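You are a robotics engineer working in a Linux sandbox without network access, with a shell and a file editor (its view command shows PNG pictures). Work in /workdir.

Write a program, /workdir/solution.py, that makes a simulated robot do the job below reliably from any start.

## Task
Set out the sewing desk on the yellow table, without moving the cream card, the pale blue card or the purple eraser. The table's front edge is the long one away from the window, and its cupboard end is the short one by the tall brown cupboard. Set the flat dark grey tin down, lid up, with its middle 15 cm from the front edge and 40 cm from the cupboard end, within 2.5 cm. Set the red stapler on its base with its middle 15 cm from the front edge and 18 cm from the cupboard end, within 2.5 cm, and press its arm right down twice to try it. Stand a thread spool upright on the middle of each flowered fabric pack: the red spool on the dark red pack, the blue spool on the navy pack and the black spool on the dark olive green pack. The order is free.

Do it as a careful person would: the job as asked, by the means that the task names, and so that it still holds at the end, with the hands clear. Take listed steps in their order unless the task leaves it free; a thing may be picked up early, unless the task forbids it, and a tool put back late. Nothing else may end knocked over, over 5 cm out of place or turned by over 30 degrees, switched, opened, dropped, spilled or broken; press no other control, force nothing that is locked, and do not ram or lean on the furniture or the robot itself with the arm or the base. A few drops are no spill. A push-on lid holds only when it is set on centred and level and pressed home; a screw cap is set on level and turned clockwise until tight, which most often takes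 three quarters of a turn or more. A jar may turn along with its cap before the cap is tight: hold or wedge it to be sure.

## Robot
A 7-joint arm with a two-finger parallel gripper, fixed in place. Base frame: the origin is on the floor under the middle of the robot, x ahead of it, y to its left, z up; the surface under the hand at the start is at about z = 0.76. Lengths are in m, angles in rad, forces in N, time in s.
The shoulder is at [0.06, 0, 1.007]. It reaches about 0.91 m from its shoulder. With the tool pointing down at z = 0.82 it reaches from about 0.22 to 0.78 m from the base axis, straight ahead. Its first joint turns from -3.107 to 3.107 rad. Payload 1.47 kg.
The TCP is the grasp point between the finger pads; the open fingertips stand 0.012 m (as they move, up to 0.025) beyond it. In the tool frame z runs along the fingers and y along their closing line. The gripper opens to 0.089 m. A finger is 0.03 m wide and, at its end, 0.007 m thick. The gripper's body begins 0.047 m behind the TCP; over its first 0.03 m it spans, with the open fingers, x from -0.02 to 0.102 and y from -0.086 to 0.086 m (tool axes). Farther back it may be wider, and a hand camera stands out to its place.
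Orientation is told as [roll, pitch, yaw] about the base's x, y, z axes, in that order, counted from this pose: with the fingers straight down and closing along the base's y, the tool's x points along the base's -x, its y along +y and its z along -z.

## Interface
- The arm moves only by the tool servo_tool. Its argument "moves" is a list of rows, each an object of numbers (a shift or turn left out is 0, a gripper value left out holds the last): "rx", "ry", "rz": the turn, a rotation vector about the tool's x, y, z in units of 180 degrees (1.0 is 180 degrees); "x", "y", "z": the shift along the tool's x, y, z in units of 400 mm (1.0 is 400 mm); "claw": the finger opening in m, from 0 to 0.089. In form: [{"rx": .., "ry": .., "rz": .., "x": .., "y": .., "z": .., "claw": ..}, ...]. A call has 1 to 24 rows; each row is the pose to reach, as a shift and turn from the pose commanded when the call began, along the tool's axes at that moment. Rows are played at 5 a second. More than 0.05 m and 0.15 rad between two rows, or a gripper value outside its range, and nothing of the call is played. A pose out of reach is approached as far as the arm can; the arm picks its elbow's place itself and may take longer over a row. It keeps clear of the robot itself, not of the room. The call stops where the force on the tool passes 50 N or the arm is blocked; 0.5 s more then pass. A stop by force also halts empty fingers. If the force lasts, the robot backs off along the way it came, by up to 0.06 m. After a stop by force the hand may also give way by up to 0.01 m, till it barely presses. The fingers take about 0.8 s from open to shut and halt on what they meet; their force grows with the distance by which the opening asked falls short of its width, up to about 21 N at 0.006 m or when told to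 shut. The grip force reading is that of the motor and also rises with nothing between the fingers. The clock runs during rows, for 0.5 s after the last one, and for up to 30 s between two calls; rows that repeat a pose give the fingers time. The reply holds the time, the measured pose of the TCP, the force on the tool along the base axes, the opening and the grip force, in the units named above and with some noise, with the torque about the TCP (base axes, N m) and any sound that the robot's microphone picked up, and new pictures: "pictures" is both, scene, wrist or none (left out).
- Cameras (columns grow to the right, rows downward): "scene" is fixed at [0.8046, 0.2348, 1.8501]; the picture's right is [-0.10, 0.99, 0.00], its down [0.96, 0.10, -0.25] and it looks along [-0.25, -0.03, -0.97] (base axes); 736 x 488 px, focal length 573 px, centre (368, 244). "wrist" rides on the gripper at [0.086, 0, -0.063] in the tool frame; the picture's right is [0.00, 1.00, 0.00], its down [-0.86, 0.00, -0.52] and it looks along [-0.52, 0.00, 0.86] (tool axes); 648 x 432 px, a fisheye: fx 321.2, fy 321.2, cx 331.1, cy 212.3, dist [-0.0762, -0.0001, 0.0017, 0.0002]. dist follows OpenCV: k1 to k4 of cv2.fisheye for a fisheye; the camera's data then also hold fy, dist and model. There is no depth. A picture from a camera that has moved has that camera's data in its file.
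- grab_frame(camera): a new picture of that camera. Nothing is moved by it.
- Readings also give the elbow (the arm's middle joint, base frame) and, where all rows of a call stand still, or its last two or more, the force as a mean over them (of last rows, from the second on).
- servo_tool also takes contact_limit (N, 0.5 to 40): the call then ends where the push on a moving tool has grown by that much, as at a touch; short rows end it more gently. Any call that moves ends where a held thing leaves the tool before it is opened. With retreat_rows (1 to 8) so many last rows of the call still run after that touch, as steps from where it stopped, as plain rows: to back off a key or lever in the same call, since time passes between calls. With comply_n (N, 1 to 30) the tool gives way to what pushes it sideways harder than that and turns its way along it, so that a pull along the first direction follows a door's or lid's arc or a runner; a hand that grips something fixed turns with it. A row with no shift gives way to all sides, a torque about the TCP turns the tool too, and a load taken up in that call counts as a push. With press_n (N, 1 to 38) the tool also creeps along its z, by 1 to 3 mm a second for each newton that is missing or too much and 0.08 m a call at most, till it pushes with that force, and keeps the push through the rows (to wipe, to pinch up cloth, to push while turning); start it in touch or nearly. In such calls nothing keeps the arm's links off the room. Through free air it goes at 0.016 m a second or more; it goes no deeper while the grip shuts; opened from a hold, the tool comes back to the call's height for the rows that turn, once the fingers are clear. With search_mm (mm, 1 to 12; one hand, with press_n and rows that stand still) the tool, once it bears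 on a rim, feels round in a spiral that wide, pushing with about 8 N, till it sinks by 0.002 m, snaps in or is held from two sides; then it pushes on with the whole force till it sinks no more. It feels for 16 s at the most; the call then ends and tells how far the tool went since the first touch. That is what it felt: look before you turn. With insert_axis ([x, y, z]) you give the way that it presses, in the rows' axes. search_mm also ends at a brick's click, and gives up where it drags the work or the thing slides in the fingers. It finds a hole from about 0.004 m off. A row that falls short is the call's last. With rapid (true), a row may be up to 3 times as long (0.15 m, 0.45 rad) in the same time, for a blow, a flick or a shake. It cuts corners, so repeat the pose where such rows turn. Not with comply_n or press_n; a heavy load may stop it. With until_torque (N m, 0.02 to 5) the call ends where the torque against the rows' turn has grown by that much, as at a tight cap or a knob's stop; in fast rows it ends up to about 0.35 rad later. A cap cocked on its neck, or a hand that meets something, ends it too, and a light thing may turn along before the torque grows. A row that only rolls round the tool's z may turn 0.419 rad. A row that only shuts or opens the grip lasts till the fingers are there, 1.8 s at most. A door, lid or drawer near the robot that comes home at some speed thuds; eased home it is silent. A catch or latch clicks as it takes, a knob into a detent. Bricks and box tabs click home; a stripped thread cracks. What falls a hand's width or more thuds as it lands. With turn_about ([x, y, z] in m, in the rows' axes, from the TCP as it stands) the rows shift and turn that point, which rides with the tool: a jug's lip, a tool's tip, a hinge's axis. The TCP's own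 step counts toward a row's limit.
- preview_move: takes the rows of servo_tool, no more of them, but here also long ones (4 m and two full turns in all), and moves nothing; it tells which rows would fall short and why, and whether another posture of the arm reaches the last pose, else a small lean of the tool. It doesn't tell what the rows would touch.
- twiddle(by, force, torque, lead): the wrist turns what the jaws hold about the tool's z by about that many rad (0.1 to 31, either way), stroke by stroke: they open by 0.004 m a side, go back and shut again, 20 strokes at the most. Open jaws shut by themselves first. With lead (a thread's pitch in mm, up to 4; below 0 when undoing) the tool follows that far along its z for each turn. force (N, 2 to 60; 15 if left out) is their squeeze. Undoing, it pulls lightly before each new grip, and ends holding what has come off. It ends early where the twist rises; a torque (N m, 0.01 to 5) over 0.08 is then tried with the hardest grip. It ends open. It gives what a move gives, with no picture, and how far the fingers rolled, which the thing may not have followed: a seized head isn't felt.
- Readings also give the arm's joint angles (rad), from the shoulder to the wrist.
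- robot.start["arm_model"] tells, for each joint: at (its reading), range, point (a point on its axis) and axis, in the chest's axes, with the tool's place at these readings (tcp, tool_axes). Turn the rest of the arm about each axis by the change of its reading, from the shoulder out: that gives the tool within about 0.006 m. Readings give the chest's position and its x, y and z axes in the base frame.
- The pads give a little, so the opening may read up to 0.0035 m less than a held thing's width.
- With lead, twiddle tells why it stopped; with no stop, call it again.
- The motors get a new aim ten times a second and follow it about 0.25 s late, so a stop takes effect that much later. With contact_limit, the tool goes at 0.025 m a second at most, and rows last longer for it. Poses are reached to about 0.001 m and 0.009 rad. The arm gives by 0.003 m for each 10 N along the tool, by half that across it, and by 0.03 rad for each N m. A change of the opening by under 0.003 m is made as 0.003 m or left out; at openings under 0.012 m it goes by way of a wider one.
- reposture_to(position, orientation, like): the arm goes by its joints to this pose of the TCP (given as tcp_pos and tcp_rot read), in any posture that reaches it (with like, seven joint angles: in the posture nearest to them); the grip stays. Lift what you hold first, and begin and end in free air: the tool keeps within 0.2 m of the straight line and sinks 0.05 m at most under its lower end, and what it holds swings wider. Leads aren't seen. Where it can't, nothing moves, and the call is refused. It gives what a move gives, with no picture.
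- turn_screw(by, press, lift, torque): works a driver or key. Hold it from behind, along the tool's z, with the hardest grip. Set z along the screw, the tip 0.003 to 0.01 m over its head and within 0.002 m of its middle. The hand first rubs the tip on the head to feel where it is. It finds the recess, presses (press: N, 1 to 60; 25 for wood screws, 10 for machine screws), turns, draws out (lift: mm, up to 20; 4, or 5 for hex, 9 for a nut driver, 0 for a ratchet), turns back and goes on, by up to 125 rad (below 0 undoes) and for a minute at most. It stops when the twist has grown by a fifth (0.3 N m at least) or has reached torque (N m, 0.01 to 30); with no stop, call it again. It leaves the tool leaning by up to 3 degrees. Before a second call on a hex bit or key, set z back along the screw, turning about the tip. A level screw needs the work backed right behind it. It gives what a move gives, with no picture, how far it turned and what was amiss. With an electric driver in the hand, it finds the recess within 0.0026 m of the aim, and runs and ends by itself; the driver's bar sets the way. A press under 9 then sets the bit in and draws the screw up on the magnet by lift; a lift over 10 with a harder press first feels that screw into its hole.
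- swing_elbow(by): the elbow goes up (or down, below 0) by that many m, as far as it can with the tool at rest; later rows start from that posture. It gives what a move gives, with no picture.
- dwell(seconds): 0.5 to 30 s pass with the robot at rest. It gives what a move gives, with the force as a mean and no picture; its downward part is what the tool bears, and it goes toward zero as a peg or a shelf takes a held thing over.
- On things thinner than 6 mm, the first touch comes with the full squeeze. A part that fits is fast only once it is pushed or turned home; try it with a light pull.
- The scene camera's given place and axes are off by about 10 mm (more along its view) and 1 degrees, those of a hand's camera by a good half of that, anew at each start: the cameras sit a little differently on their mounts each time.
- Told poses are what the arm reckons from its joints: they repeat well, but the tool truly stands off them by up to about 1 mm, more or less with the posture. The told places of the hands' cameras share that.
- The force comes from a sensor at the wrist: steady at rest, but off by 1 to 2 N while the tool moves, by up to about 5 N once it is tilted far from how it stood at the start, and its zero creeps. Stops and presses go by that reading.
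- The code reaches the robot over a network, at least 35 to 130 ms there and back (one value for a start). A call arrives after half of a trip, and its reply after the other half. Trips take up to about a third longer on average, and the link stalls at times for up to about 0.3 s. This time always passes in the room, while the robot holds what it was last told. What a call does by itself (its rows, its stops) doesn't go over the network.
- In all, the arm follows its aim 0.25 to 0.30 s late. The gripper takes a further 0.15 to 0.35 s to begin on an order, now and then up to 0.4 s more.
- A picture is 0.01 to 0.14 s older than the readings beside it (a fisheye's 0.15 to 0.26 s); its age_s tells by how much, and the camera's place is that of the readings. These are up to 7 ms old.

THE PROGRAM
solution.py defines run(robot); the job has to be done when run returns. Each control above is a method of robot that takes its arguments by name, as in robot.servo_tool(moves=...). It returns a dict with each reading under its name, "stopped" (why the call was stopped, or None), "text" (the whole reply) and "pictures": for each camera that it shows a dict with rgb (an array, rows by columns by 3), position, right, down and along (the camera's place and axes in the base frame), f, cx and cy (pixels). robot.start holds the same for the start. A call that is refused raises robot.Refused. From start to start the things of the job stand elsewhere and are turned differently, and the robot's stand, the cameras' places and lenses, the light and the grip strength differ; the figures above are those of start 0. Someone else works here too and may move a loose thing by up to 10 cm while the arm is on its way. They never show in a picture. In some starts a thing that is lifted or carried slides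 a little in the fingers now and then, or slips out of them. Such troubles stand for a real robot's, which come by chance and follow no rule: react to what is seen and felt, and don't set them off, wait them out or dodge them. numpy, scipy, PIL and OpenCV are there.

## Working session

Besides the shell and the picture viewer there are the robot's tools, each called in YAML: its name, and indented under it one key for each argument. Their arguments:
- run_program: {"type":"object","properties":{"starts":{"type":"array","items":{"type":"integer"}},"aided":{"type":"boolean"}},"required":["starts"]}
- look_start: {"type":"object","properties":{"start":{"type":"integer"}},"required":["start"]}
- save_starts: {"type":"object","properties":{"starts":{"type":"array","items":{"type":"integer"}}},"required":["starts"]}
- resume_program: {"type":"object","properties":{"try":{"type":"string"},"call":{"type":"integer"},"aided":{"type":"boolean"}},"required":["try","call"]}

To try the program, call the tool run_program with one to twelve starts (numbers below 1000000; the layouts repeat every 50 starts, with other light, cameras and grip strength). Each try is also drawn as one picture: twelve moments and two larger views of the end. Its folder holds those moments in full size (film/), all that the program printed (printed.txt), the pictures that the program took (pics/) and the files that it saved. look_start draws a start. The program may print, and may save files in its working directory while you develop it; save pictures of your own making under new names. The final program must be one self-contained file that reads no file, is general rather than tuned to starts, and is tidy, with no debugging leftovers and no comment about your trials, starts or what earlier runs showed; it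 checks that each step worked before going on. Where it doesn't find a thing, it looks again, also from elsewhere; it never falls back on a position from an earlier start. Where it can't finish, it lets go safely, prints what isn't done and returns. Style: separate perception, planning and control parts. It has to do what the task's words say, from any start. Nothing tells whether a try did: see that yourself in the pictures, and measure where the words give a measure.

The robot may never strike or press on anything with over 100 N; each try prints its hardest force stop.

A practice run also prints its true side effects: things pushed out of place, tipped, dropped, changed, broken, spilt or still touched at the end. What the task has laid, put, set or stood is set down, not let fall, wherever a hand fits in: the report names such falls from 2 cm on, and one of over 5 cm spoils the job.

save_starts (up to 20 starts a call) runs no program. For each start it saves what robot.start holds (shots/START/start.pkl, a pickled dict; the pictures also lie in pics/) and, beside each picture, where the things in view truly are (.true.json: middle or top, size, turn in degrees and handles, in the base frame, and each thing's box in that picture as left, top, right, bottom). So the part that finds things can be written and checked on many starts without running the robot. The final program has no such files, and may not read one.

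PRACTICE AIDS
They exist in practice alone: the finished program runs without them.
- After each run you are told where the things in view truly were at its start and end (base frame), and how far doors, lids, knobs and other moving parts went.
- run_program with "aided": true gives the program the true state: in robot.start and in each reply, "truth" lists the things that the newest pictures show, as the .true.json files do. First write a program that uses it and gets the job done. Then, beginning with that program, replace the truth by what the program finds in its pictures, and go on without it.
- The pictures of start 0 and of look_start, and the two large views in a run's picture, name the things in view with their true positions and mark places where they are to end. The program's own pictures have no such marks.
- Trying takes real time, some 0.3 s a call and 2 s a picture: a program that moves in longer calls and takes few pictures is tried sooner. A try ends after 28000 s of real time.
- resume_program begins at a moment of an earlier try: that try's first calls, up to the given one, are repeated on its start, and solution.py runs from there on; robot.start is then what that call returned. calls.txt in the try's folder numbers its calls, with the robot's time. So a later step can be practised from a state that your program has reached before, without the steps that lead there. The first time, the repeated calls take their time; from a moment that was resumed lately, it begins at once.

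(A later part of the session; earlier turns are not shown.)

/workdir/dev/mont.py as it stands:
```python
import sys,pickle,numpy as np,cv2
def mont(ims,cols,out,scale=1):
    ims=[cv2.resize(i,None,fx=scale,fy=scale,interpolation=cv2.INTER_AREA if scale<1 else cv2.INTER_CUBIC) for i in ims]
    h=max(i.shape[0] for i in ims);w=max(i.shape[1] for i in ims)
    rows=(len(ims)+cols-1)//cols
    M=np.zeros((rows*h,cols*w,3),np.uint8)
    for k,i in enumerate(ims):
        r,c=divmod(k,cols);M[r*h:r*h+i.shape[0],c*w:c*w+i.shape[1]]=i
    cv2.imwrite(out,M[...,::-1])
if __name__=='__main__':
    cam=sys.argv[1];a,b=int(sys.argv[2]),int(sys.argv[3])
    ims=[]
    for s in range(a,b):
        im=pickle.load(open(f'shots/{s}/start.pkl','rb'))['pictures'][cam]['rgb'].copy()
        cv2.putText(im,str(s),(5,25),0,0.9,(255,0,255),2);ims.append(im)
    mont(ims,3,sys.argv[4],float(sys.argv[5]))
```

```bash
cd /workdir && cat parts/d_plan.py
```

```text
# ======================================================================================
# Planning
# ======================================================================================

TABLE_GOALS = {"stapler": (0.15, 0.18, 0.0), "tin": (0.15, 0.40, 0.0)}
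PACK_GOALS = {"red spool": "red pack", "black spool": "olive pack", "blue spool": "navy pack"}
ORDER = ("red spool", "stapler", "tin", "black spool", "blue spool")
LEEWAY = 0.021          # how far from its goal a thing may be set to keep off another
PACK_TOP = 0.013
HOVER, CLEAR = 0.05, 0.1     # how far back along the fingers the hand takes a close look, and is clear
REST_Z = TABLE_Z + 0.38
OPEN = 0.089
LINK_RADIUS = 0.06
LEAST_TILT, MOST_TILT = -0.55, 1.25     # beyond these the camera or the hand would touch the table
CAMERA_PLACE, CAMERA_SIGHT = np.array([0.086, 0.0, -0.063]), np.array([-0.52, 0.0, 0.86])

# Places of the hand camera in the table's frame, with the hand's heading in that frame and its tilt.
LOOKOUTS = [((0.13, 0.15, 0.40), -0.3, 0.45), ((0.36, 0.33, 0.46), 0.0, 0.54), ((0.56, 0.35, 0.45), -0.1, 0.7),
            ((0.48, 0.56, 0.40), 0.3, 0.56), ((0.36, 0.80, 0.40), 0.7, 0.6), ((0.14, 0.66, 0.38), 1.9, 0.2),
            ((0.18, 0.42, 0.38), -1.2, 0.1)]
CLOSER_LOOKOUTS = [((0.20, 0.28, 0.34), 0.3, 0.5), ((0.36, 0.46, 0.32), -0.6, 0.4), ((0.50, 0.62, 0.32), 0.2, 0.6),
                   ((0.30, 0.62, 0.32), 1.0, 0.4), ((0.16, 0.84, 0.34), 1.0, 0.5)]


@dataclass(frozen=True)
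class Grip:
    """The TCP's height over the foot, the opening to come with, the width held, the weight, the tilts to choose from."""
    height: float
    opening: float
    width: float
    weight: float
    tilts: tuple

    def drop(self, tilt):
        """How far the lowest corner of the fingers is below the TCP."""
        return fingertip_reach(self.width) * np.cos(tilt) + 0.015 * abs(np.sin(tilt))

    def pose(self, foot, heading, tilt):
        return Pose(foot + max(self.height, self.drop(tilt) + 0.004) * UP, heading, tilt)


SPOOL_GRIP = Grip(0.038, 0.054, 0.027, 0.1, (-0.25, 0.0, 0.2, 0.4, 0.55, 0.7, 0.85, 1.0))
END_GRIP = replace(SPOOL_GRIP, opening=0.068, width=SPOOL_HEIGHT)
GRIPS = {"tin": Grip(0.022, OPEN, 0.0705, 1.3, (0.0, 0.15, 0.3, 0.45)),
         "stapler": Grip(0.042, 0.064, 0.035, 2.4, (0.0, 0.2, 0.4)),
         **dict.fromkeys(PACK_GOALS, SPOOL_GRIP)}


@dataclass(frozen=True)
class Transfer:
    """How and where the hand takes a thing, where it lets go, what the thing then is, and what speaks against it."""
    grip: Grip
    pick: Pose
    place: Pose
    result: Thing
    cost: float


def camera_pose(place, heading, tilt):
    pose = Pose(np.zeros(3), heading, tilt)
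    return pose.at(place - pose.to_base(CAMERA_PLACE))


def lookout_pose(table, lookout):
    place, heading, tilt = lookout
    return camera_pose(table.to_base(place), table.angle + heading, tilt)


def over(pose):
    """The pose, raised to where the hand is over all the things of the job."""
    return pose.at(at_height(pose.point, max(pose.point[2], TABLE_Z + 0.15)))


def rest_pose(pose):
    """A pose high up and near the robot, on the side of the given one, where the arm may change its posture."""
    return Pose(at_height(0.38 * direction(bearing(pose.point)), REST_Z), pose.heading, min(pose.tilt, 0.45))


def hand_balls(opening):
    """Balls (x, y, z, radius) in the tool frame that stand for the fingers, the camera and the wrist."""
    tip, pad = fingertip_reach(opening), opening / 2
    side = [(x, pad + 0.0035, tip - 0.0036, 0.0036) for x in (-0.0115, 0.0, 0.0115)]
    side += [(x, pad + out, tip - up, radius) for x in (-0.009, 0.009)
             for out, up, radius in ((0.004, 0.016, 0.006), (0.007, 0.03, 0.008))]
    side += [(0.0, pad + 0.012, tip - 0.052, 0.018), (0.0, pad + 0.018, -0.062, 0.025),
             (0.0, 0.022, -0.097, 0.045), (0.0, 0.015, -0.14, 0.047), (0.082, 0.008, -0.068, 0.025)]
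    middle = [(0.045, 0.0, -0.085, 0.03), (0.08, 0.0, -0.1, 0.028)] + [(0.0, 0.0, z, 0.05) for z in (-0.18, -0.22, -0.26)]
    return np.vstack([side, np.array(side) * [1, -1, 1, 1], middle])


def footprint(shape, spacing=0.014):
    """Points all over a shape's underside."""
    length, width, _ = shape.extent
    return block(*(np.linspace(-half, half, int(2 * half / spacing) + 2) for half in (length, width)), [0.0])


def load_balls(thing, pick):
    """The underside of a held thing in the tool frame, as low as it may hang after sliding a little."""
    points = (thing.to_base(footprint(thing.shape)) - 0.008 * UP - pick.point) @ pick.axes
    return np.column_stack([points, np.zeros(len(points))])


def forearm(tcps, pointing):
    """Points from the wrist toward the raised elbow, and the distance from the shoulder to the wrist."""
    back = tcps - 0.247 * pointing - SHOULDER
    wrist = back - 0.076 * unit(back - np.outer(back @ pointing, pointing))
    stretch = np.linalg.norm(wrist, axis=1, keepdims=True)
    out = wrist / stretch
    run = np.minimum((stretch ** 2 - 0.0346) / (2 * stretch), 0.297)
    elbow = run * out + np.sqrt(0.298 ** 2 - run ** 2) * unit(UP - out[:, 2:] * out)
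    return SHOULDER + np.stack([wrist + share * (elbow - wrist) for share in (0.0, 0.2, 0.4, 0.6)], 1), stretch[:, 0]


def shortfall(have, want):
    """0 with as much room as wanted, 1 with none, and growing steadily beyond."""
    lack = np.maximum(1 - have / want, 0)
    return np.where(lack < 1, lack ** 2, 2 * lack - 1)


def risks(scene, pose, shifts, balls, but=(), room=1.0):
    """What speaks against the pose, moved by each of the shifts; about 10 means a touch or no reach."""
    tcps = pose.point + shifts
    arm, stretch = forearm(tcps, pose.axes[:, 2])
    points = np.concatenate([tcps[:, None] + balls[:, :3] @ pose.axes.T, arm], axis=1)
    radii = np.append(balls[:, 3], [LINK_RADIUS] * arm.shape[1])
    over_table = points[..., 2] - TABLE_Z - radii
    return (10 * shortfall((scene.distance(points, but) - radii).min(1), 0.014 * room)
            + 3 * shortfall((scene.clutter.distance(points) - radii * np.where(radii > 0.02, 1.3, 1)).min(1), 0.02 * room)
            + 10 * shortfall(over_table[:, radii > 0.02].min(1), 0.02)
            + 10 * shortfall(0.64 - stretch, 0.035)
            + 10 * shortfall(np.hypot(*tcps[:, :2].T) - 0.21, 0.04))


def pose_cost(scene, pose, opening, but):
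    """The risk of coming to a pose and of leaving it, and how awkward it is for the wrist."""
    way = [pose, pose.raised(0.025), pose.backed(0.025), pose.backed(HOVER), pose.backed(CLEAR),
           pose.backed(CLEAR).raised(0.05)]
    risk = risks(scene, pose, [each.point - pose.point for each in way], hand_balls(opening), but).max()
    return risk + 0.1 * pose.twist ** 2 + 10 * shortfall(2.7 - abs(pose.twist), 0.6) + pose.tilt ** 2


def rehearse(scene, joints, pick, place):
    """What speaks against the postures that the arm would go through from rest to rest."""
    stops = [rest_pose(pick), over(pick.backed(CLEAR)), pick.backed(CLEAR), pick, pick.raised(0.03), place.raised(0.03),
             place, place.backed(CLEAR), over(place.backed(CLEAR)), rest_pose(place)]
    path, worst_miss = [joints.fresh(stops[0])], 0.0
    for start, end in zip(stops, stops[1:]):
        for share in np.linspace(0, 1, int(1.5 * start.rows_to(end)) + 2)[1:]:
            pose = start.toward(end, share)
            angles, miss = joints.toward(joints.toward(path[-1], pose)[0], pose)
            path.append(angles)
            worst_miss = max(worst_miss, miss)
    path = np.array(path)
    arm = np.array([np.linspace(points[3], points[5], 5) for points, _ in map(joints.place, path[::3])])
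    room = min(scene.distance(arm, ()).min(), scene.clutter.distance(arm).min()) - LINK_RADIUS
    return (3 * shortfall(np.minimum(path - joints.low, joints.high - path).min(), 0.2)
            + 3 * shortfall(0.5 - np.abs(np.diff(path, axis=0)).max(), 0.25)
            + 10 * shortfall(0.02 - worst_miss, 0.012) + 5 * shortfall(room, 0.03))


def best_transfer(scene, joints, options):
    """Rehearses the promising options, but only the first of those that are much alike."""
    best, tried = None, set()
    for option in sorted(options, key=lambda option: option.cost):
        if len(tried) == 120 or best and option.cost > best.cost - 0.1:
            break
        kind = option.pick.tilt, round(option.pick.twist / 0.3), round(option.place.twist / 0.3)
        if kind not in tried:
            tried.add(kind)
            option = replace(option, cost=option.cost + rehearse(scene, joints, option.pick, option.place))
            best = option if not best or option.cost < best.cost else best
    return best


def all_round(first=0.0, count=24):
    return first + np.arange(count) * 2 * np.pi / count


def free_places(scene, shape, middle, yaws, radius, step):
    """For each yaw, the spot near `middle` at which the shape best keeps off other things, with its cost."""
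    shifts = block(*[np.arange(-radius, radius + 1e-6, step)] * 2, [0.0])
    shifts = shifts[np.linalg.norm(shifts, axis=1) <= radius + 1e-6]
    for yaw in yaws:
        points = shifts[:, None] + Thing(shape, middle, yaw).to_base(footprint(shape, 0.009))
        costs = (0.6 * (np.linalg.norm(shifts, axis=1) / radius) ** 2
                 + 3 * shortfall(scene.distance(points, [shape.name]).min(1), 0.008) ** 0.5
                 + 1.0 * shortfall(scene.distance(points, [shape.name]).min(1), 0.025)
                 + 1.5 * shortfall(scene.clutter.distance(points).min(1), 0.016)
                 + 10 * shortfall(scene.table.from_base(points)[..., :2].min((1, 2)), 0.03))
        yield Thing(shape, middle + shifts[costs.argmin()], yaw), costs.min()


def goal_of(scene, name):
    """Where the middle of a thing's foot belongs."""
    if name in TABLE_GOALS:
        return scene.table.to_base(TABLE_GOALS[name])
    return scene.things[PACK_GOALS[name]].place + PACK_TOP * UP


def plan_transfer(scene, joints, name):
    """The best way to take an upright thing to its goal. It keeps its tilt, and so stays upright."""
    thing, grip, goal = scene.things[name], GRIPS[name], goal_of(scene, name)
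    but = [name] + [other for other, pack in scene.things.items()
                    if "pack" in other and pack.distance(thing.place) < -0.003]
    if name in TABLE_GOALS:
        beside = [yaw for other in scene.things.values() if gap(other.place, goal) < 0.1 for yaw in all_round(other.yaw, 4)]
        yaws = [*all_round(scene.table.angle), *beside]
        headings, spots = all_round(thing.yaw, 2), list(free_places(scene, thing.shape, goal, yaws, LEEWAY, 0.0015))
    else:
        headings, spots = all_round(), [(Thing(thing.shape, goal, yaw), 0.0) for yaw in all_round()]
    options = []
    for tilt in grip.tilts:
        picks = [grip.pose(thing.place, heading, tilt) for heading in headings]
        places = [grip.pose(spot.place, spot.yaw, tilt) for spot, _ in spots]
        pick_costs = [pose_cost(scene, pick, grip.opening, but) for pick in picks]
        place_costs = [pose_cost(scene, place, grip.opening, [name, PACK_GOALS.get(name)]) + cost
                       for place, (_, cost) in zip(places, spots)]
        for (pick, first), (place, second) in itertools.product(zip(picks, pick_costs), zip(places, place_costs)):
            result = Thing(thing.shape, place.point - (pick.point - thing.place), thing.yaw + place.heading - pick.heading)
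            options.append(Transfer(grip, pick, place, result, first + second + (0.05 + tilt ** 4) * abs(place.twist - pick.twist)))
    return best_transfer(scene, joints, options)


def plan_inspection(scene, name):
    """A lying spool, turned so that its +x end is the easier one to see, and the pose from which to see that."""
    options = []
    for spool in (scene.things[name], scene.things[name].end_for_end()):
        for aside, heading, tilt in itertools.product((-0.5, 0.0, 0.5), all_round(0.0, 12), (0.3, 0.6)):
            camera = spool.place + 0.17 * direction(spool.yaw + aside) + 0.21 * UP
            pose = camera_pose(camera, heading, tilt)
            facing, ahead = unit(spool.from_base(camera))[0], unit(spool.place - camera) @ pose.axes @ CAMERA_SIGHT
            cost = 10 * shortfall(facing - 0.2, 0.45) + 10 * shortfall(ahead - 0.85, 0.12)
            options.append((cost + pose_cost(scene, pose, OPEN, ()), spool, pose))
    return min(options, key=lambda option: option[0])[1:]


def open_spot(scene, name):
    """A spot of bare cloth near a thing, in easy reach and off the goals."""
    spots = scene.table.grid((0.08, 0.5), (0.1, 0.9), 0.015).reshape(-1, 3)
    off_goals = [np.linalg.norm(spots - goal_of(scene, other), axis=1) - 0.05 for other in TABLE_GOALS]
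    room = np.min([scene.distance(spots, [name]), scene.clutter.distance(spots), *off_goals], axis=0)
    costs = (8 * shortfall(room, 0.09) + 2 * np.linalg.norm(spots - scene.things[name].place, axis=1)
             + ((np.hypot(*spots[:, :2].T) - 0.52) / 0.13) ** 2)
    return spots[costs.argmin()]


def plan_turnover(scene, joints, spool, results):
    """The best way to make a lying spool into one of the results, which come with their costs. Taken by its
    sides, it tips with the hand; taken by its ends, it comes to lie flat."""
    name, middle = spool.shape.name, spool.to_base(SPOOL_RADIUS * UP)
    but = [name, *(other for other in scene.things if "pack" in other)]
    options = []
    for quarters, tilt in itertools.product(range(4), np.arange(LEAST_TILT, MOST_TILT, 0.15)):
        turned, tipping = quarters * np.pi / 2, (1, 0, -1, 0)[quarters]
        grip = SPOOL_GRIP if tipping else END_GRIP
        pick = Pose(middle, spool.yaw + turned, tilt).backed(fingertip_reach(grip.width))
        pick = pick.at(at_height(pick.point, middle[2] - 0.01 + grip.drop(tilt)))
        in_hand = (middle - pick.point) @ pick.axes
        first = pose_cost(scene, pick, grip.opening, but) + (0 if tipping else 1 + 10 * abs(spool.pitch))
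        for result, cost in results:
            pitch, height = (0.0, SPOOL_RADIUS) if result.shape.lying else (np.pi / 2, SPOOL_HEIGHT / 2)
            place = Pose(np.zeros(3), result.yaw + turned, tilt + tipping * (pitch - spool.pitch))
            place = place.at(result.place + height * UP - place.to_base(in_hand))
            if LEAST_TILT <= place.tilt <= MOST_TILT and (tipping or result.shape.lying):
                cost += first + pose_cost(scene, place, grip.opening, [name]) + 0.05 * abs(place.twist - pick.twist)
                options.append(Transfer(grip, pick, place, result, cost))
    return best_transfer(scene, joints, options)


def plan_stand_up(scene, joints, name):
    """The best way to stand a lying spool on bare cloth, head up, or else to lay it there so that this can be done."""
    spot, (standing, lying) = open_spot(scene, name), SHAPES[name]
    upright = [(Thing(standing, spot, yaw), 0.0) for yaw in all_round(0.0, 16)]
    flat = [Thing(lying, spot, yaw) for yaw in all_round(bearing(spot), 6)]
    flat = [(spool, 3 + plan_turnover(scene, joints, spool, upright).cost) for spool in flat]
    return plan_turnover(scene, joints, scene.things[name], upright + flat)


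def plan_press(scene, name, spot):
    """The best pose to press down on a spot of a thing with shut fingers."""
    thing = scene.things[name]
    poses = [Pose(thing.to_base(spot) + fingertip_reach(0.0) * UP, heading) for heading in all_round(thing.yaw, 4)]
    return min(poses, key=lambda pose: pose_cost(scene, pose, 0.0, [name]))


def plan_route(scene, start, end, balls, lifts, lift_costs, but=(), room=1.0):
    """Poses from above `start` to above `end`: the line or bend, and the lifts along it, of least cost."""
    line = (end.point - start.point) * [1, 1, 0]
    across = np.cross(UP, unit(line))
    bends = [(0.5, 0.0)] + [(at, side * by) for at in (0.25, 0.5, 0.75) for by in (0.04, 0.09, 0.15) for side in (1, -1)]
    swing = abs(start.toward(end, 1.0).heading - start.heading) + abs(end.tilt - start.tilt)
    best = np.inf, None
    for at, by in bends if np.linalg.norm(line) > 0.06 else bends[:1]:
        length = np.hypot(at * np.linalg.norm(line), by) + np.hypot((1 - at) * np.linalg.norm(line), by)
        shares = np.linspace(0, 1, int(max(length / 0.016, swing / 0.15)) + 2)
        poses = [start.toward(end, share) for share in shares]
        poses = [pose.at(pose.point + aside * across) for pose, aside in zip(poses, np.interp(shares, [0, at, 1], [0, by, 0]))]
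        costs = np.array([risks(scene, pose, np.outer(lifts, UP), balls, but, room) + lift_costs for pose in poses])
        chosen = ndimage.maximum_filter1d(costs.argmin(1), 3)
        costs = costs[np.arange(len(poses)), chosen]
        total = costs.max() + (costs.mean() + 2) * length / 0.3
        if total < best[0]:
            best = total, [pose.raised(lifts[k]) for pose, k in zip(poses, chosen)]
    return best[1]


def plan_carry(scene, thing, grip, pick, place):
    """Keeps a held thing low, so that it would not fall far."""
    lifts = np.append(np.arange(0.022, 0.08, 0.005), np.arange(0.09, 0.2, 0.02))
    balls = np.vstack([hand_balls(grip.width), load_balls(thing, pick)])
    return plan_route(scene, pick, place, balls, lifts, (lifts / 0.04) ** 2 + 1.5 * (lifts > 0.045), [thing.shape.name])


def plan_travel(scene, start, end, opening):
    """Takes the empty hand well over everything."""
    lifts = np.arange(0.0, 0.34, 0.03)
    return plan_route(scene, over(start), over(end), hand_balls(opening), lifts, 3 * lifts, room=2.5)
```

```bash
cd /workdir && cat parts/e_control.py parts/f_job.py
```

```text
# ======================================================================================
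# Control
# ======================================================================================

class Surprise(Exception):
    """Something is not as it was believed to be, so the table has to be looked over again."""


class Arm:
    """Turns poses into rows, and keeps track of the pose and the opening that were last commanded."""

    def __init__(self, robot):
        self.robot, self.joints = robot, Joints(robot.start)
        self.reading = robot.start
        self.aim = self.pose
        self.claw = OPEN
        self.holding = False

    @property
    def pose(self):
        return Pose.read(self.reading)

    @property
    def width(self):
        return self.reading["gripper_width"]

    @property
    def push(self):
        """The upward force on the tool."""
        mean = self.reading.get("mean force")
        return float((self.reading["ft_force"] if mean is None else mean)[2])

    def row(self, pose):
        shift = (pose.point - self.aim.point) @ self.aim.axes / 0.4
        spin = Rotation.from_matrix(self.aim.axes.T @ pose.axes).as_rotvec() / np.pi
        return dict(zip(("x", "y", "z", "rx", "ry", "rz", "claw"), map(float, (*shift, *spin, self.claw))))

    def play(self, poses, **options):
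        """Plays the poses as rows; returns why the robot stopped, or None."""
        for first in range(0, len(poses), 24):
            batch = poses[first:first + 24]
            self.reading = self.robot.servo_tool(moves=[self.row(pose) for pose in batch], **options)
            stopped = self.reading["stopped"]
            if not (stopped or options) and np.linalg.norm(self.pose.point - batch[-1].point) > 0.015:
                stopped = "the arm fell short"
            self.aim = self.pose if stopped else batch[-1]
            if self.holding and (self.width < 0.015 or "left the tool" in (stopped or "")):
                self.holding = False
                raise Surprise("it slipped out of the fingers")
            if stopped:
                return stopped
        return None

    def follow(self, waypoints, pace=1.0, settle=1):
        """Moves through the waypoints, easing in and out; `pace` scales the speed."""
        stops = [self.aim, *waypoints]
        lengths = [a.rows_to(b) / pace + 1e-6 for a, b in zip(stops, stops[1:])]
        marks = np.concatenate([[0.0], np.cumsum(lengths)])
        count = int(np.ceil(marks[-1] + 1.3))
        speeds = np.minimum(np.minimum(np.arange(1, count + 1), np.arange(count, 0, -1)) / 1.7, 1.0)
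        poses = []
        for mark in np.cumsum(speeds) * marks[-1] / speeds.sum():
            leg = min(np.searchsorted(marks, mark), len(lengths)) - 1
            poses.append(stops[leg].toward(stops[leg + 1], min((mark - marks[leg]) / lengths[leg], 1.0)))
        return self.play(poses + [stops[-1]] * settle)

    def go(self, waypoints, pace=1.0):
        """Moves through free air, and comes to rest right on the last pose."""
        goal, stopped = waypoints[-1], self.follow(waypoints, pace, settle=3)
        for _ in range(2):
            off = np.linalg.norm(self.pose.point - goal.point) + 0.1 * np.abs(self.pose.axes - goal.axes).max()
            if stopped or off < 0.0022:
                break
            self.aim = self.pose
            stopped = self.follow([goal], pace, settle=3)
        if stopped:
            raise Surprise(f"the arm did not get through: {stopped}")

    def reposture(self, pose):
        """Goes to the pose by the joints, into the posture with the elbow up and the wrist unwound."""
        self.reading = self.robot.reposture_to(position=pose.point.tolist(), orientation=pose.angles,
                                               like=self.joints.fresh(pose).tolist())
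        self.aim = self.pose if self.reading["stopped"] else pose

    def feel(self, pose, force, step=0.02):
        """Moves slowly to the pose; stops, and returns why, where it meets something."""
        count = int(np.linalg.norm(pose.point - self.aim.point) / step) + 1
        return self.play([self.aim.toward(pose, (k + 1) / count) for k in range(count)], contact_limit=force)

    def lower_till(self, push, lowest, step=0.001):
        """Steps down till the upward force has come to `push` and stays; False if it never does."""
        while self.aim.point[2] > lowest:
            self.play([self.aim.raised(-step)] * 3)
            if self.push > push:
                self.rest()
                if self.push > push - 0.25:
                    return True
        return False

    def rest(self):
        self.play([self.aim] * 4)

    def grip(self, claw):
        self.claw, self.holding = claw, False
        self.rest()

    def close_on(self, width):
        self.grip(0.0)
        self.holding = self.width > 0.015
        if abs(self.width - width) > 0.005:
            raise Surprise("the fingers did not close on it as they should")

    def carry(self, route):
        self.go(route[:1], pace=0.3)
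        self.go(route[1:], pace=0.4)

    def set_down(self, place, weight, give):
        """Lowers the held thing till it is borne, which may be up to `give` below the place.
        Returns how far above the place that was."""
        free = self.push
        if self.feel(place.raised(0.009), 2.0):
            self.go([self.aim.raised(0.003)], pace=0.3)
        if not self.lower_till(free + 0.7 + 0.7 * weight, place.point[2] - give):
            raise Surprise("nothing bears it there")
        return self.pose.point[2] - place.point[2]

    def press(self, pose, force):
        """Presses down from just over the pose and comes up again; returns how far under the pose it was stopped."""
        self.go([pose.raised(0.006)], pace=0.4)
        free = self.push
        stopped = self.play([self.aim] * 20, press_n=force)
        depth, met = pose.point[2] - self.pose.point[2], self.push - free
        self.aim = self.pose
        self.go([pose.raised(0.012)], pace=0.3)
        if met < 0.5 * force:
            raise Surprise(f"the press met no stop: {stopped}")
        return depth

    def withdraw(self):
        """Sets down whatever is held, lets go and rises."""
        if self.holding:
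            with suppress(Surprise):
                self.rest()
                self.feel(self.aim.at(at_height(self.aim.point, TABLE_Z + 0.02)), 2.0, step=0.002)
        self.grip(self.claw or min(self.width + 0.025, OPEN))
        self.rest()
        self.follow([self.aim.at(at_height(self.aim.point, max(self.aim.point[2], TABLE_Z + 0.14)))], pace=0.4)

    def view(self, camera, mount_error):
        view = View(self.robot.grab_frame(camera=camera)["pictures"][camera], mount_error)
        view.hide_robot(self.pose, self.width, np.array(self.reading["elbow"]))
        return view


# ======================================================================================
# The job
# ======================================================================================

PRESSES = 2
PRESS_SPOT = (0.041, 0.0, 0.057)    # on the stapler's arm, near its head
PRESS_STROKE = 0.0125
LID_SPOT = (0.0, 0.0, 0.034)
ATTEMPTS = 5
ROOMY = 7.0             # a plan that costs more than this waits till the others are done


class Job:
    """Looks the table over, does the steps that are open, and looks again till none is left."""

    def __init__(self, robot):
        self.robot, self.arm = robot, Arm(robot)
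        self.mount_errors = {"wrist": np.zeros(6), "scene": np.zeros(6)}
        self.scene = None
        self.placed, self.presses, self.lid_in_doubt = set(), 0, False
        self.attempts, self.doubts = Counter(), Counter()
        self.mishaps = []

    # ---- looking ----

    def view(self, camera="wrist"):
        return self.arm.view(camera, self.mount_errors[camera])

    def views_from(self, table, lookouts):
        views = []
        for number, lookout in enumerate(lookouts):
            pose = lookout_pose(table, lookout)
            if self.scene and number == 0:
                self.unwind(pose)
            if self.scene and (number == 0 or lookouts is CLOSER_LOOKOUTS):
                self.arm.claw = OPEN
                self.arm.follow(plan_travel(self.scene, self.arm.aim, pose, OPEN))
            self.arm.follow([pose], settle=4)
            views.append(self.view())
            if number in (0, 4):
                views.append(self.view("scene"))
        return views

    def sight_table(self):
        """The table's rough place, from the fixed camera or else from a look round with the hand."""
        views = [View(self.robot.start["pictures"]["scene"])]
        for azimuth in (0.0, -0.8, 0.8, -1.5, 1.5):
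            table = find_table(views)
            if table:
                return table
            self.arm.reposture(Pose(at_height(0.38 * direction(azimuth), REST_Z + 0.05), azimuth, 0.4))
            self.arm.rest()
            views.append(self.view())
        raise Surprise("the table's edges do not show")

    def first_views(self):
        """Measures the cameras' mounting and the table; returns the table and the views taken."""
        self.arm.go([self.arm.aim.at(at_height(self.arm.aim.point, REST_Z))])
        table = self.sight_table()
        first = lookout_pose(table, LOOKOUTS[0])
        self.arm.reposture(first.at(at_height(first.point, REST_Z)))
        views = self.views_from(table, LOOKOUTS)
        close = [view for view in views if view.fisheye]
        self.mount_errors = calibrate(views, find_table(close) or table)
        table = refine_table(find_table(close) or table, close)
        if not table:
            raise Surprise("the table's edges do not show clearly")
        return table, views

    def look_over(self):
        if self.scene:
            table, believed = self.scene.table, self.scene.things
            views = self.views_from(table, LOOKOUTS)
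        else:
            (table, views), believed = self.first_views(), {}
        self.scene = read_scene(table, views, believed, self.mishaps)
        stuck = any(self.attempts[name] >= 2 and name not in self.placed for name in ORDER)
        if stuck or len(self.scene.things) < len(SHAPES):
            views += self.views_from(table, CLOSER_LOOKOUTS)
            self.scene = read_scene(table, views, believed, self.mishaps)

    def sight(self, name, view, least_seen=0.5, most=0.015):
        """Fits a thing to a close view, in which it must lie near to where it was believed to be."""
        believed = self.scene.things[name]
        thing, score = fit(replace(believed, shape=close_up(believed.shape)), [view], least_seen=least_seen)
        thing, seen = replace(thing, shape=believed.shape), score > believed.shape.believable
        self.scene.things[name] = thing if seen else believed
        if not seen or np.linalg.norm(thing.points - believed.points, axis=1).max() > most:
            raise Surprise(f"the {name} is not where it should be")
        return thing

    def moved(self, names, view):
        """Those of the named things that have left their places. None is doubted more than twice."""
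        views = [view, self.view("scene")]
        names = [name for name in names
                 if self.doubts[name] < 2 and any(has_left(self.scene.things[name], each) for each in views)]
        self.doubts.update(names)
        return names

    # ---- handling ----

    def unwind(self, goal):
        """Draws the hand in and gives the arm a fresh posture for the way to the goal."""
        self.arm.follow(plan_travel(self.scene, self.arm.aim, rest_pose(self.arm.aim), self.arm.claw))
        self.arm.reposture(rest_pose(goal))

    def reach(self, poses, opening):
        """Takes the empty hand over everything to the first of the poses, and on through the others."""
        self.unwind(poses[0])
        self.arm.claw = opening
        self.arm.go([*plan_travel(self.scene, self.arm.aim, poses[0], opening), *poses])

    def hover(self, name, pose, opening):
        """Goes to just short of a pose on a thing and looks; returns the pose, fitted to what it shows."""
        believed = self.scene.things[name]
        self.reach([pose.backed(CLEAR), pose.backed(HOVER)], opening)
        view = self.view()
        thing = self.sight(name, view, least_seen=0.3)
        moved = self.moved(self.scene.things.keys() - {name}, view)
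        if moved:
            raise Surprise(f"the {moved[0]} has been moved")
        return Pose(thing.to_base(believed.from_base(pose.point)), pose.heading + thing.yaw - believed.yaw, pose.tilt)

    def take(self, name, grip, pick):
        """Grips the thing; returns the pose at which that was."""
        pick = self.hover(name, pick, grip.opening)
        thing = self.scene.things[name]
        self.arm.go([pick.backed(HOVER - 0.005)])
        if self.arm.feel(pick, 5.0):
            if not thing.shape.lying or self.arm.pose.point[2] > pick.point[2] + 0.005:
                raise Surprise(f"the fingers met something beside the {name}")
            pick = self.arm.aim.raised(0.001)
            self.arm.go([pick])
        if not thing.shape.lying:
            self.sight(name, self.view(), least_seen=0.2, most=0.008)
            self.scene.things[name] = thing
        self.arm.close_on(grip.width)
        return pick

    def put(self, thing, grip, place):
        """Sets the held thing down as `thing`, lets go and checks that it stays. Returns how far it had slid."""
        name = thing.shape.name
        slid = self.arm.set_down(place, grip.weight, 0.025 if name in PACK_GOALS else 0.008)
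        self.scene.things[name] = thing
        self.arm.grip(grip.opening)
        self.arm.go([place.backed(CLEAR)], pace=0.4)
        self.sight(name, self.view())
        return slid

    def transfer(self, name, plan):
        pick = self.take(name, plan.grip, plan.pick)
        thing = self.scene.things[name]
        doubt, self.lid_in_doubt = self.lid_in_doubt, self.lid_in_doubt or name == "tin"
        route = plan_carry(self.scene, thing, plan.grip, pick, plan.place)
        self.arm.carry(route)
        near = [other for other, each in self.scene.things.items() if other != name and gap(each.place, plan.place.point) < 0.15]
        moved = self.moved(near, self.view())
        if moved:
            self.arm.carry(route[::-1])
            self.put(thing, plan.grip, pick)
            raise Surprise(f"the {moved[0]} has been moved")
        if not thing.shape.lying:
            self.placed.add(name)
        slid = self.put(plan.result, plan.grip, plan.place)
        self.lid_in_doubt = doubt or (name == "tin" and slid > 0.005)

    def stand_up(self, name):
        """Looks which end of a lying spool is its head, and turns it over."""
        self.scene.things[name], pose = plan_inspection(self.scene, name)
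        self.reach([pose], OPEN)
        view = self.view()
        spool = self.sight(name, view)
        if not shows_hole(spool, view):
            self.scene.things[name] = spool.end_for_end()
        self.transfer(name, plan_stand_up(self.scene, self.arm.joints, name))

    def try_stapler(self):
        pose = self.hover("stapler", plan_press(self.scene, "stapler", PRESS_SPOT), 0.0)
        while self.presses < PRESSES:
            if abs(self.arm.press(pose, 18.0) - PRESS_STROKE) > 0.005:
                raise Surprise("the stapler's arm did not go right down")
            self.presses += 1

    def shut_lid(self):
        pose = self.hover("tin", plan_press(self.scene, "tin", LID_SPOT), 0.0)
        if abs(self.arm.press(pose, 7.0)) > 0.003:
            raise Surprise("the tin's lid did not shut")
        self.lid_in_doubt = False

    # ---- choosing ----

    def is_upright(self, name):
        """Whether the thing was seen to stand, and its goal is known."""
        things = self.scene.things
        return name in things and not things[name].shape.lying and PACK_GOALS.get(name, name) in things

    def is_in_place(self, name):
        if name not in self.placed or not self.is_upright(name):
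            return False
        return gap(self.scene.things[name].place, goal_of(self.scene, name)) < (0.0235 if name in TABLE_GOALS else 0.014)

    def undone(self):
        steps = {f"placing the {name}": not (self.scene and self.is_in_place(name)) for name in ORDER}
        steps.update({"trying the stapler": self.presses < PRESSES, "shutting the tin": self.lid_in_doubt})
        return [step for step, is_open in steps.items() if is_open]

    def next_step(self):
        """Does what is due for a thing just handled. Else it places the first thing that has room,
        or the one with the most. False if nothing can be done."""
        things = self.scene.things
        due = {f"standing up the {name}": partial(self.stand_up, name) for name in things if things[name].shape.lying}
        if self.presses < PRESSES and self.is_in_place("stapler"):
            due["trying the stapler"] = self.try_stapler
        if self.lid_in_doubt and self.is_in_place("tin"):
            due["shutting the tin"] = self.shut_lid
        for title, step in due.items():
            if self.attempts[title] < ATTEMPTS:
                self.attempts[title] += 1
                step()
                return True
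        plans = {}
        for name in ORDER:
            if self.is_upright(name) and not self.is_in_place(name) and self.attempts[name] < ATTEMPTS:
                plans[name] = plan_transfer(self.scene, self.arm.joints, name)
                if plans[name].cost < ROOMY:
                    break
        if not plans:
            return False
        name = min(plans, key=lambda name: plans[name].cost)
        self.attempts[name] += 1
        self.transfer(name, plans[name])
        return True

    def work(self):
        for _ in range(12):
            try:
                self.look_over()
                if not self.next_step():
                    return
                while self.next_step():
                    pass
            except (Surprise, self.robot.Refused) as surprise:
                print(f"Looking again: {surprise}")
                self.mishaps.append(self.arm.pose.point)
                self.arm.withdraw()


def run(robot):
    job = Job(robot)
    job.work()
    undone = job.undone()
    print("Not done: " + ", ".join(undone) if undone else "The sewing desk is set out.")
```

```bash
cd /workdir && cat dev/lib.py && cat dev/trace.py && cat dev/hook_drop.py && cat dev/t_margin.py
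```

```text
import glob,pickle,sys,time,os
sys.path.insert(0,'/workdir/dev')
from mont import mont
def load_parts(g,names=None):
    for f in sorted(glob.glob('/workdir/parts/*.py')):
        if names is None or os.path.basename(f)[0] in names:
            exec(compile(open(f).read(),f,'exec'),g)
STARTS=[0,1,3,4,6,7,8,10,11,12,13,14]
def log(s,run='010'): return pickle.load(open(glob.glob(f'/workdir/runs/{run}_start{s}/**/log.pkl',recursive=True)[0],'rb'))
def setup(g,s,run='010'):
    import numpy as np
    L=log(s,run); err=pickle.load(open('/workdir/dev/cal.pkl','rb'))[s]
    tt=[t for l in L for t in l['truth'] if t['name']=='yellow table'][0]; an=np.radians(tt['yaw']+90)
    T=g['Table'](np.array(tt['top'])-0.16*g['direction'](an)-0.86*g['direction'](an+np.pi/2),an)
    def V(i):
        v=g['View'](L[i]['pic'],err[L[i]['cam']]); r=L[i].get('reading')
        if r: v.hide_robot(g['Pose'].read(r),r['gripper_width'],np.array(r['elbow']))
        return v
    return L,T,V
PAL=[(255,0,255),(230,200,60),(255,255,255),(110,110,110),(50,60,10),(220,0,0),(255,150,170),(20,50,220),(140,0,200),(0,200,160),(110,0,20)]
def shadeim(v):
    import numpy as np
    return np.array(PAL,np.uint8)[v.shades]

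def trace(g,run):
    import numpy as np,cv2
    d=pickle.load(open(glob.glob(f'/workdir/runs/{run}/trace.pkl')[0],'rb')); L=d['log']
    looks=[i for i,l in enumerate(L) if 'things' in l]; err=L[looks[0]]['err']; T=g['Table'](*L[looks[0]]['table'])
    def V(i):
        v=g['View'](dict(L[i]['pic'],rgb=cv2.imdecode(L[i]['pic']['rgb'],1)),err[L[i]['cam']]); r=L[i]['reading']
        v.hide_robot(g['Pose'].read(r),r['gripper_width'],np.array(r['elbow'])); return v
    def TH(k=0): return {n:g['Thing'](g['SHAPES'][n][a],p,y) for n,(a,p,y) in L[looks[k]]['things'].items()}
    return L,T,V,TH,looks,d['calls']


# ---- dev tracing ----
import pickle as _pk, time as _tm, traceback as _tb
_LOG=[]; _EV=[]
def _ev(job,*a): _EV.append(f"[{job.arm.reading['t']:.0f}] "+' '.join(str(x) for x in a))
def _wrapm(cls,name,after):
    f=getattr(cls,name)
    def g(self,*a,**k):
        try: r=f(self,*a,**k)
        except Exception as e:
            if cls is Job: _ev(self,name,'raised',repr(e))
            raise
        after(self,r,*a,**k); return r
    setattr(cls,name,g)
_J=[]
class _Spy:
    def __init__(s,r): s.r=r; s.start=r.start; s.Refused=r.Refused; s.last=r.start; s.calls=[]
    def __getattr__(s,n):
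        f=getattr(s.r,n)
        def g(**k):
            r=f(**k)
            if n=='grab_frame':
                c=k['camera']; _LOG.append(dict(tag=f"{s.last['t']:.0f}",cam=c,pic=r['pictures'][c],reading={k:v for k,v in s.last.items() if k not in('pictures','truth')},truth=r.get('truth')))
            else:
                s.last=r; s.calls.append((n,{a:b for a,b in k.items() if a!='moves'},len(k.get('moves',[])),{a:b for a,b in r.items() if a not in('pictures','truth')}))
                if r['stopped']: _EV.append(f"[{r['t']:.0f}]    call {len(s.calls)+len(_LOG)} stop: {r['stopped'][:90]} z={r['tcp_pos'][2]}")
            return r
        return g
def _st(job): return {n:(int(t.shape.lying),t.place,t.yaw) for n,t in job.scene.things.items()}
def _after_look(job,r):
    _LOG[-1]['things']=_st(job); _LOG[-1]['table']=(job.scene.table.corner,job.scene.table.angle); _LOG[-1]['err']=job.mount_errors
    _ev(job,'LOOK pic',len(_LOG),' '.join(f"{n[:3]}{n[-1]}{'L'*t.shape.lying}:{','.join(str(round(x*1000)) for x in job.scene.table.from_base(t.place))}" for n,t in job.scene.things.items()))
_wrapm(Job,'look_over',_after_look)
_fit=fit; _lastfit=[None]
def fit(*a,**k):
    r=_fit(*a,**k); _lastfit[0]=r[1]; return r
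_sight=Job.sight
def _s(j,n,*a,**k):
    b=j.scene.things[n]
    try: return _sight(j,n,*a,**k)
    finally: _ev(j,'  sight',n,'pic',len(_LOG)-1,f'moved {np.linalg.norm(j.scene.things[n].points-b.points,axis=1).max()*1000:.1f} q {_lastfit[0]:.2f}')
Job.sight=_s
_wd=Arm.withdraw
def _w(a):
    import sys; _ev(_J[0],'SURPRISE',str(sys.exc_info()[1])[:150],'holding',a.holding,'width',a.width); return _wd(a)
Arm.withdraw=_w
_tr=Job.transfer
def _transfer(j,n,p):
    _ev(j,'TRANSFER',n,f'cost {p.cost:.1f} reh {rehearse(j.scene,j.arm.joints,p.pick,p.place):.1f} {"ends "*(p.grip is END_GRIP)}{"to flat "*p.result.shape.lying}tilt {p.pick.tilt:.2f}>{p.place.tilt:.2f} twist {p.pick.twist:.1f} {p.place.twist:.1f} goal off {gap(p.result.place,goal_of(j.scene,n))*1000:.0f}'); return _tr(j,n,p)
Job.transfer=_transfer
_wrapm(Arm,'set_down',lambda a,r,*x:_ev(_J[0],f'  set_down {r*1000:.1f} push {a.push}'))
_wrapm(Arm,'press',lambda a,r,*x:_ev(_J[0],f'  press depth {r*1000:.1f}'))
_wrapm(Arm,'close_on',lambda a,r,*x:_ev(_J[0],f'  closed {a.width}'))
_sh=shows_hole
def shows_hole(s,v):
    r=_sh(s,v); _ev(_J[0],'  hole',r,'yaw',round(np.degrees(s.yaw)),'pitch',round(np.degrees(s.pitch)),[(t['tilt'],t['yaw']) for t in _LOG[-1]['truth'] or [] if t['name']=='thread spool' and t['tilt']>20]); return r
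_init=Job.__init__
def _i(j,r): _init(j,r); _J[:]=[j]
Job.__init__=_i
_run=run
def run(robot):
    spy=_Spy(robot); t0=_tm.time()
    _J[:]=[]
    try: (_dev if '_dev' in globals() else _run)(spy)
    except BaseException:
        _EV.append(_tb.format_exc()); raise
    finally:
        for l in _LOG: l['pic']=dict(l['pic'],rgb=cv2.imencode('.png',l['pic']['rgb'])[1])
        _pk.dump(dict(log=_LOG,calls=spy.calls),open('trace.pkl','wb')); open('events.txt','w').write('\n'.join(_EV)+f'\nreal {_tm.time()-t0:.0f}s\n')


def _dev(robot):
    import os,random
    job=Job(robot); job.look_over()
    n=int(os.getcwd().split('start')[-1].split('/')[0]) if 'start' in os.getcwd() else int(robot.start['pictures']['scene']['rgb'].sum())
    modes=[('red spool',0.0,1),('blue spool',0.5,1),('black spool',1.0,1),('blue spool',0.75,1),('red spool',0.6,1),('black spool',0.0,1),('black spool',0.5,1),('red spool',0.9,1),('black spool',0.75,1),('blue spool',0.0,1)]
    name,frac,tip=modes[n%len(modes)]; _ev(job,'HOOK',os.getcwd(),name,frac,tip)
    try:
        plan=plan_transfer(job.scene,job.arm.joints,name); pick=job.take(name,plan.grip,plan.pick)
        route=plan_carry(job.scene,job.scene.things[name],plan.grip,pick,plan.place); job.arm.carry(route[:max(2,int(frac*len(route)))])
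        a=job.arm.aim
        if tip==1: job.arm.go([Pose(a.point,a.heading,a.tilt-1.2 if a.tilt>.6 else a.tilt+(1.2 if a.tilt<.1 else -.9))],pace=.5)
        if tip==2: job.arm.go([Pose(a.point+.01*UP,a.heading,a.tilt+.15,.2)],pace=.5)
        job.lid_in_doubt=name=='tin'
        job.arm.grip(OPEN); job.arm.rest()
    except Surprise as e: _ev(job,'hook surprise',e)
    job.mishaps.append(job.arm.pose.point); job.arm.withdraw()
    global ORDER; ORDER=(name,); job.presses=2
    job.work(); print('undone',job.undone())
import sys;sys.path.insert(0,'/workdir/dev')
from lib import *
load_parts(globals(),'abcd')
from multiprocessing import Pool
NM={'button tin':'tin','stapler':'stapler','eraser':'eraser','red fabric pack':'red pack','navy fabric pack':'navy pack','olive fabric pack':'olive pack'}
def truth(L,idx):
    out={}
    for i in idx:
        tr=L[i]['truth'] or []
        sp=[t for t in tr if t['name']=='thread spool']
        if len(sp)==3: out.update(zip(('red spool','blue spool','black spool'),sp))
        out.update({NM[t['name']]:t for t in tr if t['name'] in NM})
    return out
def cases():
    for f in sorted(glob.glob('/workdir/runs/*/trace.pkl')):
        run=f.split('/')[-2]
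        if len(sys.argv)>1 and not any(a in run for a in sys.argv[1:]): continue
        L=pickle.load(open(f,'rb'))['log']; looks=[i for i,l in enumerate(L) if 'things' in l]
        if looks and L[0]['truth']:
            for k in sorted({0,len(looks)-1}): yield run,k
def one(a):
    run,k=a
    L,T,V,TH,looks,calls=trace(globals(),run); e=looks[k]
    n=9 if L[e-2]['cam']=='scene' and L[e-7]['cam']=='scene' else 16
    idx=range(e-n+1,e-n+10); tr=truth(L,idx); p=Plan(T,[V(i) for i in idx])
    rec={}; c0=globals().setdefault('_c0',candidates)
    def spy(name,*a,**k): rec[name]=c0(name,*a,**k); return rec[name]
    globals()['candidates']=spy
    f=find_things(p,{})
    row={}
    for name,c in rec.items():
        if name not in tr: continue
        ok=[s for t,s in c if gap(t.place,tr[name]['centre'])<.012 and t.shape.lying==(tr[name]['tilt']>45)]; bad=[(s,t) for t,s in c if gap(t.place,tr[name]['centre'])>.03]
        b=max(bad,key=lambda x:x[0],default=(-1,None))
        row[name]=(max(ok,default=-1),b[0],None if b[1] is None else (np.round(T.from_base(b[1].place)*1000).astype(int).tolist(),b[1].shape.lying), name in f and gap(f[name].place,tr[name]['centre'])<.012)
    return run,k,row
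if __name__=='__main__':
    with Pool(2) as P: R=P.map(one,list(cases()),1)
    for name in SHAPES:
        r=[(x[2][name],x[0][4:]+f'/{x[1]}') for x in R if name in x[2]]
        print(name,len(r),'WRONG',[b for a,b in r if not a[3]],'\n  true low',[(round(float(a[0]),2),b) for a,b in sorted(r,key=lambda x:x[0][0])[:3]],'\n  false high',[(round(float(a[1]),2),a[2],b) for a,b in sorted(r,key=lambda x:-x[0][1])[:3]])
```

```bash
cd /workdir && cat runs/016_start228/events.txt | cut -c1-220 | tail -60; ls runs/016_start228; for s in 200 211 215 217 224 232 239 243; do echo == $s; grep -v "LOOK\|sight" runs/016_start$s/events.txt | cut -c1-160; done
```

```text
[30] LOOK pic 9 tinn:157,647,0 star:192,464,0 erar:26,266,0 redk:486,304,-2 olik:527,456,-3 navk:372,372,5 blal:411,739,0 redl:262,259,1 blul:329,585,0
[30] HOOK /workdir/runs/016_start228 black spool 0.75 1
[49]   sight black spool pic 9 moved 0.7 q 0.95
[53]   sight black spool pic 11 moved 0.7 q 0.91
[56]   closed 0.0272
[70] SURPRISE None holding False width 0.0887
[107] LOOK pic 21 tinn:156,647,0 star:193,465,0 erar:27,266,0 redk:486,305,0 olik:526,456,-4 navk:372,373,6 redl:262,259,0 blul:329,585,0 blalL:485,492,8
[121]   sight black spool pic 21 moved 0.0 q -1.00
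[121] SURPRISE the black spool is not where it should be holding False width 0.0887
[158] LOOK pic 31 tinn:156,647,0 star:193,465,0 erar:27,266,0 redk:486,305,0 olik:526,456,-4 navk:372,372,4 redl:262,259,0 blul:329,585,0 blalL:485,493,8
[173]   sight black spool pic 31 moved 0.0 q -1.00
[173] SURPRISE the black spool is not where it should be holding False width 0.0887
[210] LOOK pic 41 tinn:156,646,0 star:193,465,0 erar:27,266,0 redk:486,305,0 olik:526,457,-3 navk:372,372,7 redl:262,259,0 blalL:485,493,8 blul:329,585,0
[225]   sight black spool pic 41 moved 0.0 q -1.00
[225] SURPRISE the black spool is not where it should be holding False width 0.0887
[262] LOOK pic 51 tinn:156,646,0 star:192,465,0 erar:27,266,0 redk:486,305,0 olik:525,457,-3 navk:372,372,6 redl:261,259,0 blul:329,585,0 blalL:484,493,9
[277]   sight black spool pic 51 moved 0.0 q -1.00
[277] SURPRISE the black spool is not where it should be holding False width 0.0887
[314] LOOK pic 61 tinn:156,646,0 star:192,465,0 erar:27,266,0 redk:486,305,-2 olik:525,457,-3 navk:372,372,6 redl:262,259,0 blul:330,585,-1 blalL:486,493,9
[329]   sight black spool pic 61 moved 0.0 q -1.00
[329] SURPRISE the black spool is not where it should be holding False width 0.0887
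[366] LOOK pic 71 tinn:156,647,0 star:193,465,0 erar:27,266,0 redk:486,305,-2 olik:527,456,-4 navk:372,372,5 redl:261,259,1 blul:329,585,-1 blalL:486,493,9
real 707s
calls.txt
events.txt
film
film.png
pics
printed.txt
solution.py
trace.pkl
== 200
[30] HOOK /workdir/runs/016_start200 red spool 0.0 1
[54]   closed 0.0273
[68] SURPRISE None holding False width 0.0884
[105] TRANSFER red spool cost 17.1 reh 0.1 tilt 0.70>0.70 twist 0.6 -0.7 goal off 0
[126]   closed 0.0273
[149]   set_down 1.6 push 2.2
real 392s
== 211
[30] HOOK /workdir/runs/016_start211 blue spool 0.5 1
[54]   closed 0.0272
[68] SURPRISE None holding False width 0.0888
[109] TRANSFER blue spool cost 0.0 reh 0.0 tilt 0.00>0.00 twist -0.3 -0.3 goal off 0
[129]   closed 0.0272
[136]    call 70 stop: stopped in row 2: the force on the tool changed by as much as was asked; the commanded pos z=0.8191
[144]   set_down 10.3 push 2.1
real 346s
== 215
[32] HOOK /workdir/runs/016_start215 black spool 0.0 1
[58]   closed 0.0273
[70] SURPRISE None holding False width 0.0889
[108] TRANSFER black spool cost 1.6 reh 0.0 tilt 0.85>0.85 twist -0.5 -0.5 goal off 0
[131]   closed 0.0273
[150]   set_down 3.0 push 2.06
real 374s
== 217
[31] HOOK /workdir/runs/016_start217 red spool 0.9 1
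[48] hook surprise the red spool is not where it should be
[48] SURPRISE None holding False width 0.0539
[86] TRANSFER red spool cost 13.3 reh 0.3 tilt 0.70>0.70 twist -0.3 -0.7 goal off 0
[107]   closed 0.0273
[129]   set_down -0.7 push 1.99
real 344s
== 224
[31] HOOK /workdir/runs/016_start224 red spool 0.6 1
[55]   closed 0.0271
[69] SURPRISE None holding False width 0.0888
[109] TRANSFER red spool cost 2.2 reh 0.0 tilt 0.70>0.70 twist -0.8 -0.7 goal off 0
[130]   closed 0.0271
[148]   set_down 1.2 push 1.35
real 445s
== 232
[30] HOOK /workdir/runs/016_start232 black spool 1.0 1
[54]   closed 0.0273
[70] SURPRISE None holding False width 0.0889
[106] TRANSFER black spool cost 0.7 reh 0.0 tilt 0.55>0.55 twist -0.4 -0.3 goal off 0
[128]   closed 0.0276
[147]   set_down -2.0 push -0.28
real 401s
== 239
[31] HOOK /workdir/runs/016_start239 blue spool 0.0 1
[54]   closed 0.0271
[67] SURPRISE None holding False width 0.0888
[105] TRANSFER blue spool cost 0.0 reh 0.0 tilt 0.00>0.00 twist -0.2 -0.4 goal off 0
[119] SURPRISE the blue spool is not where it should be holding False width 0.0541
[156] TRANSFER blue spool cost 0.1 reh 0.0 tilt 0.00>0.00 twist 0.5 -0.4 goal off 0
[177]   closed 0.0271
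[192]   set_down 7.2 push 1.27
real 487s
== 243
[31] HOOK /workdir/runs/016_start243 blue spool 0.75 1
[56]   closed 0.0271
[70] SURPRISE None holding False width 0.0888
[124]   hole True yaw 117 pitch 0 [(90, -152.0)]
[124] TRANSFER blue spool cost 2.4 reh 0.3 tilt -0.55>1.02 twist 1.9 -1.5 goal off 435
[140]   closed 0.0276
[170]   set_down 2.8 push 2.88
[174] TRANSFER blue spool cost 0.1 reh 0.0 tilt 0.20>0.20 twist -0.2 -0.2 goal off 0
[191]   closed 0.0271
[210]   set_down 4.5 push 2.32
real 529s
```

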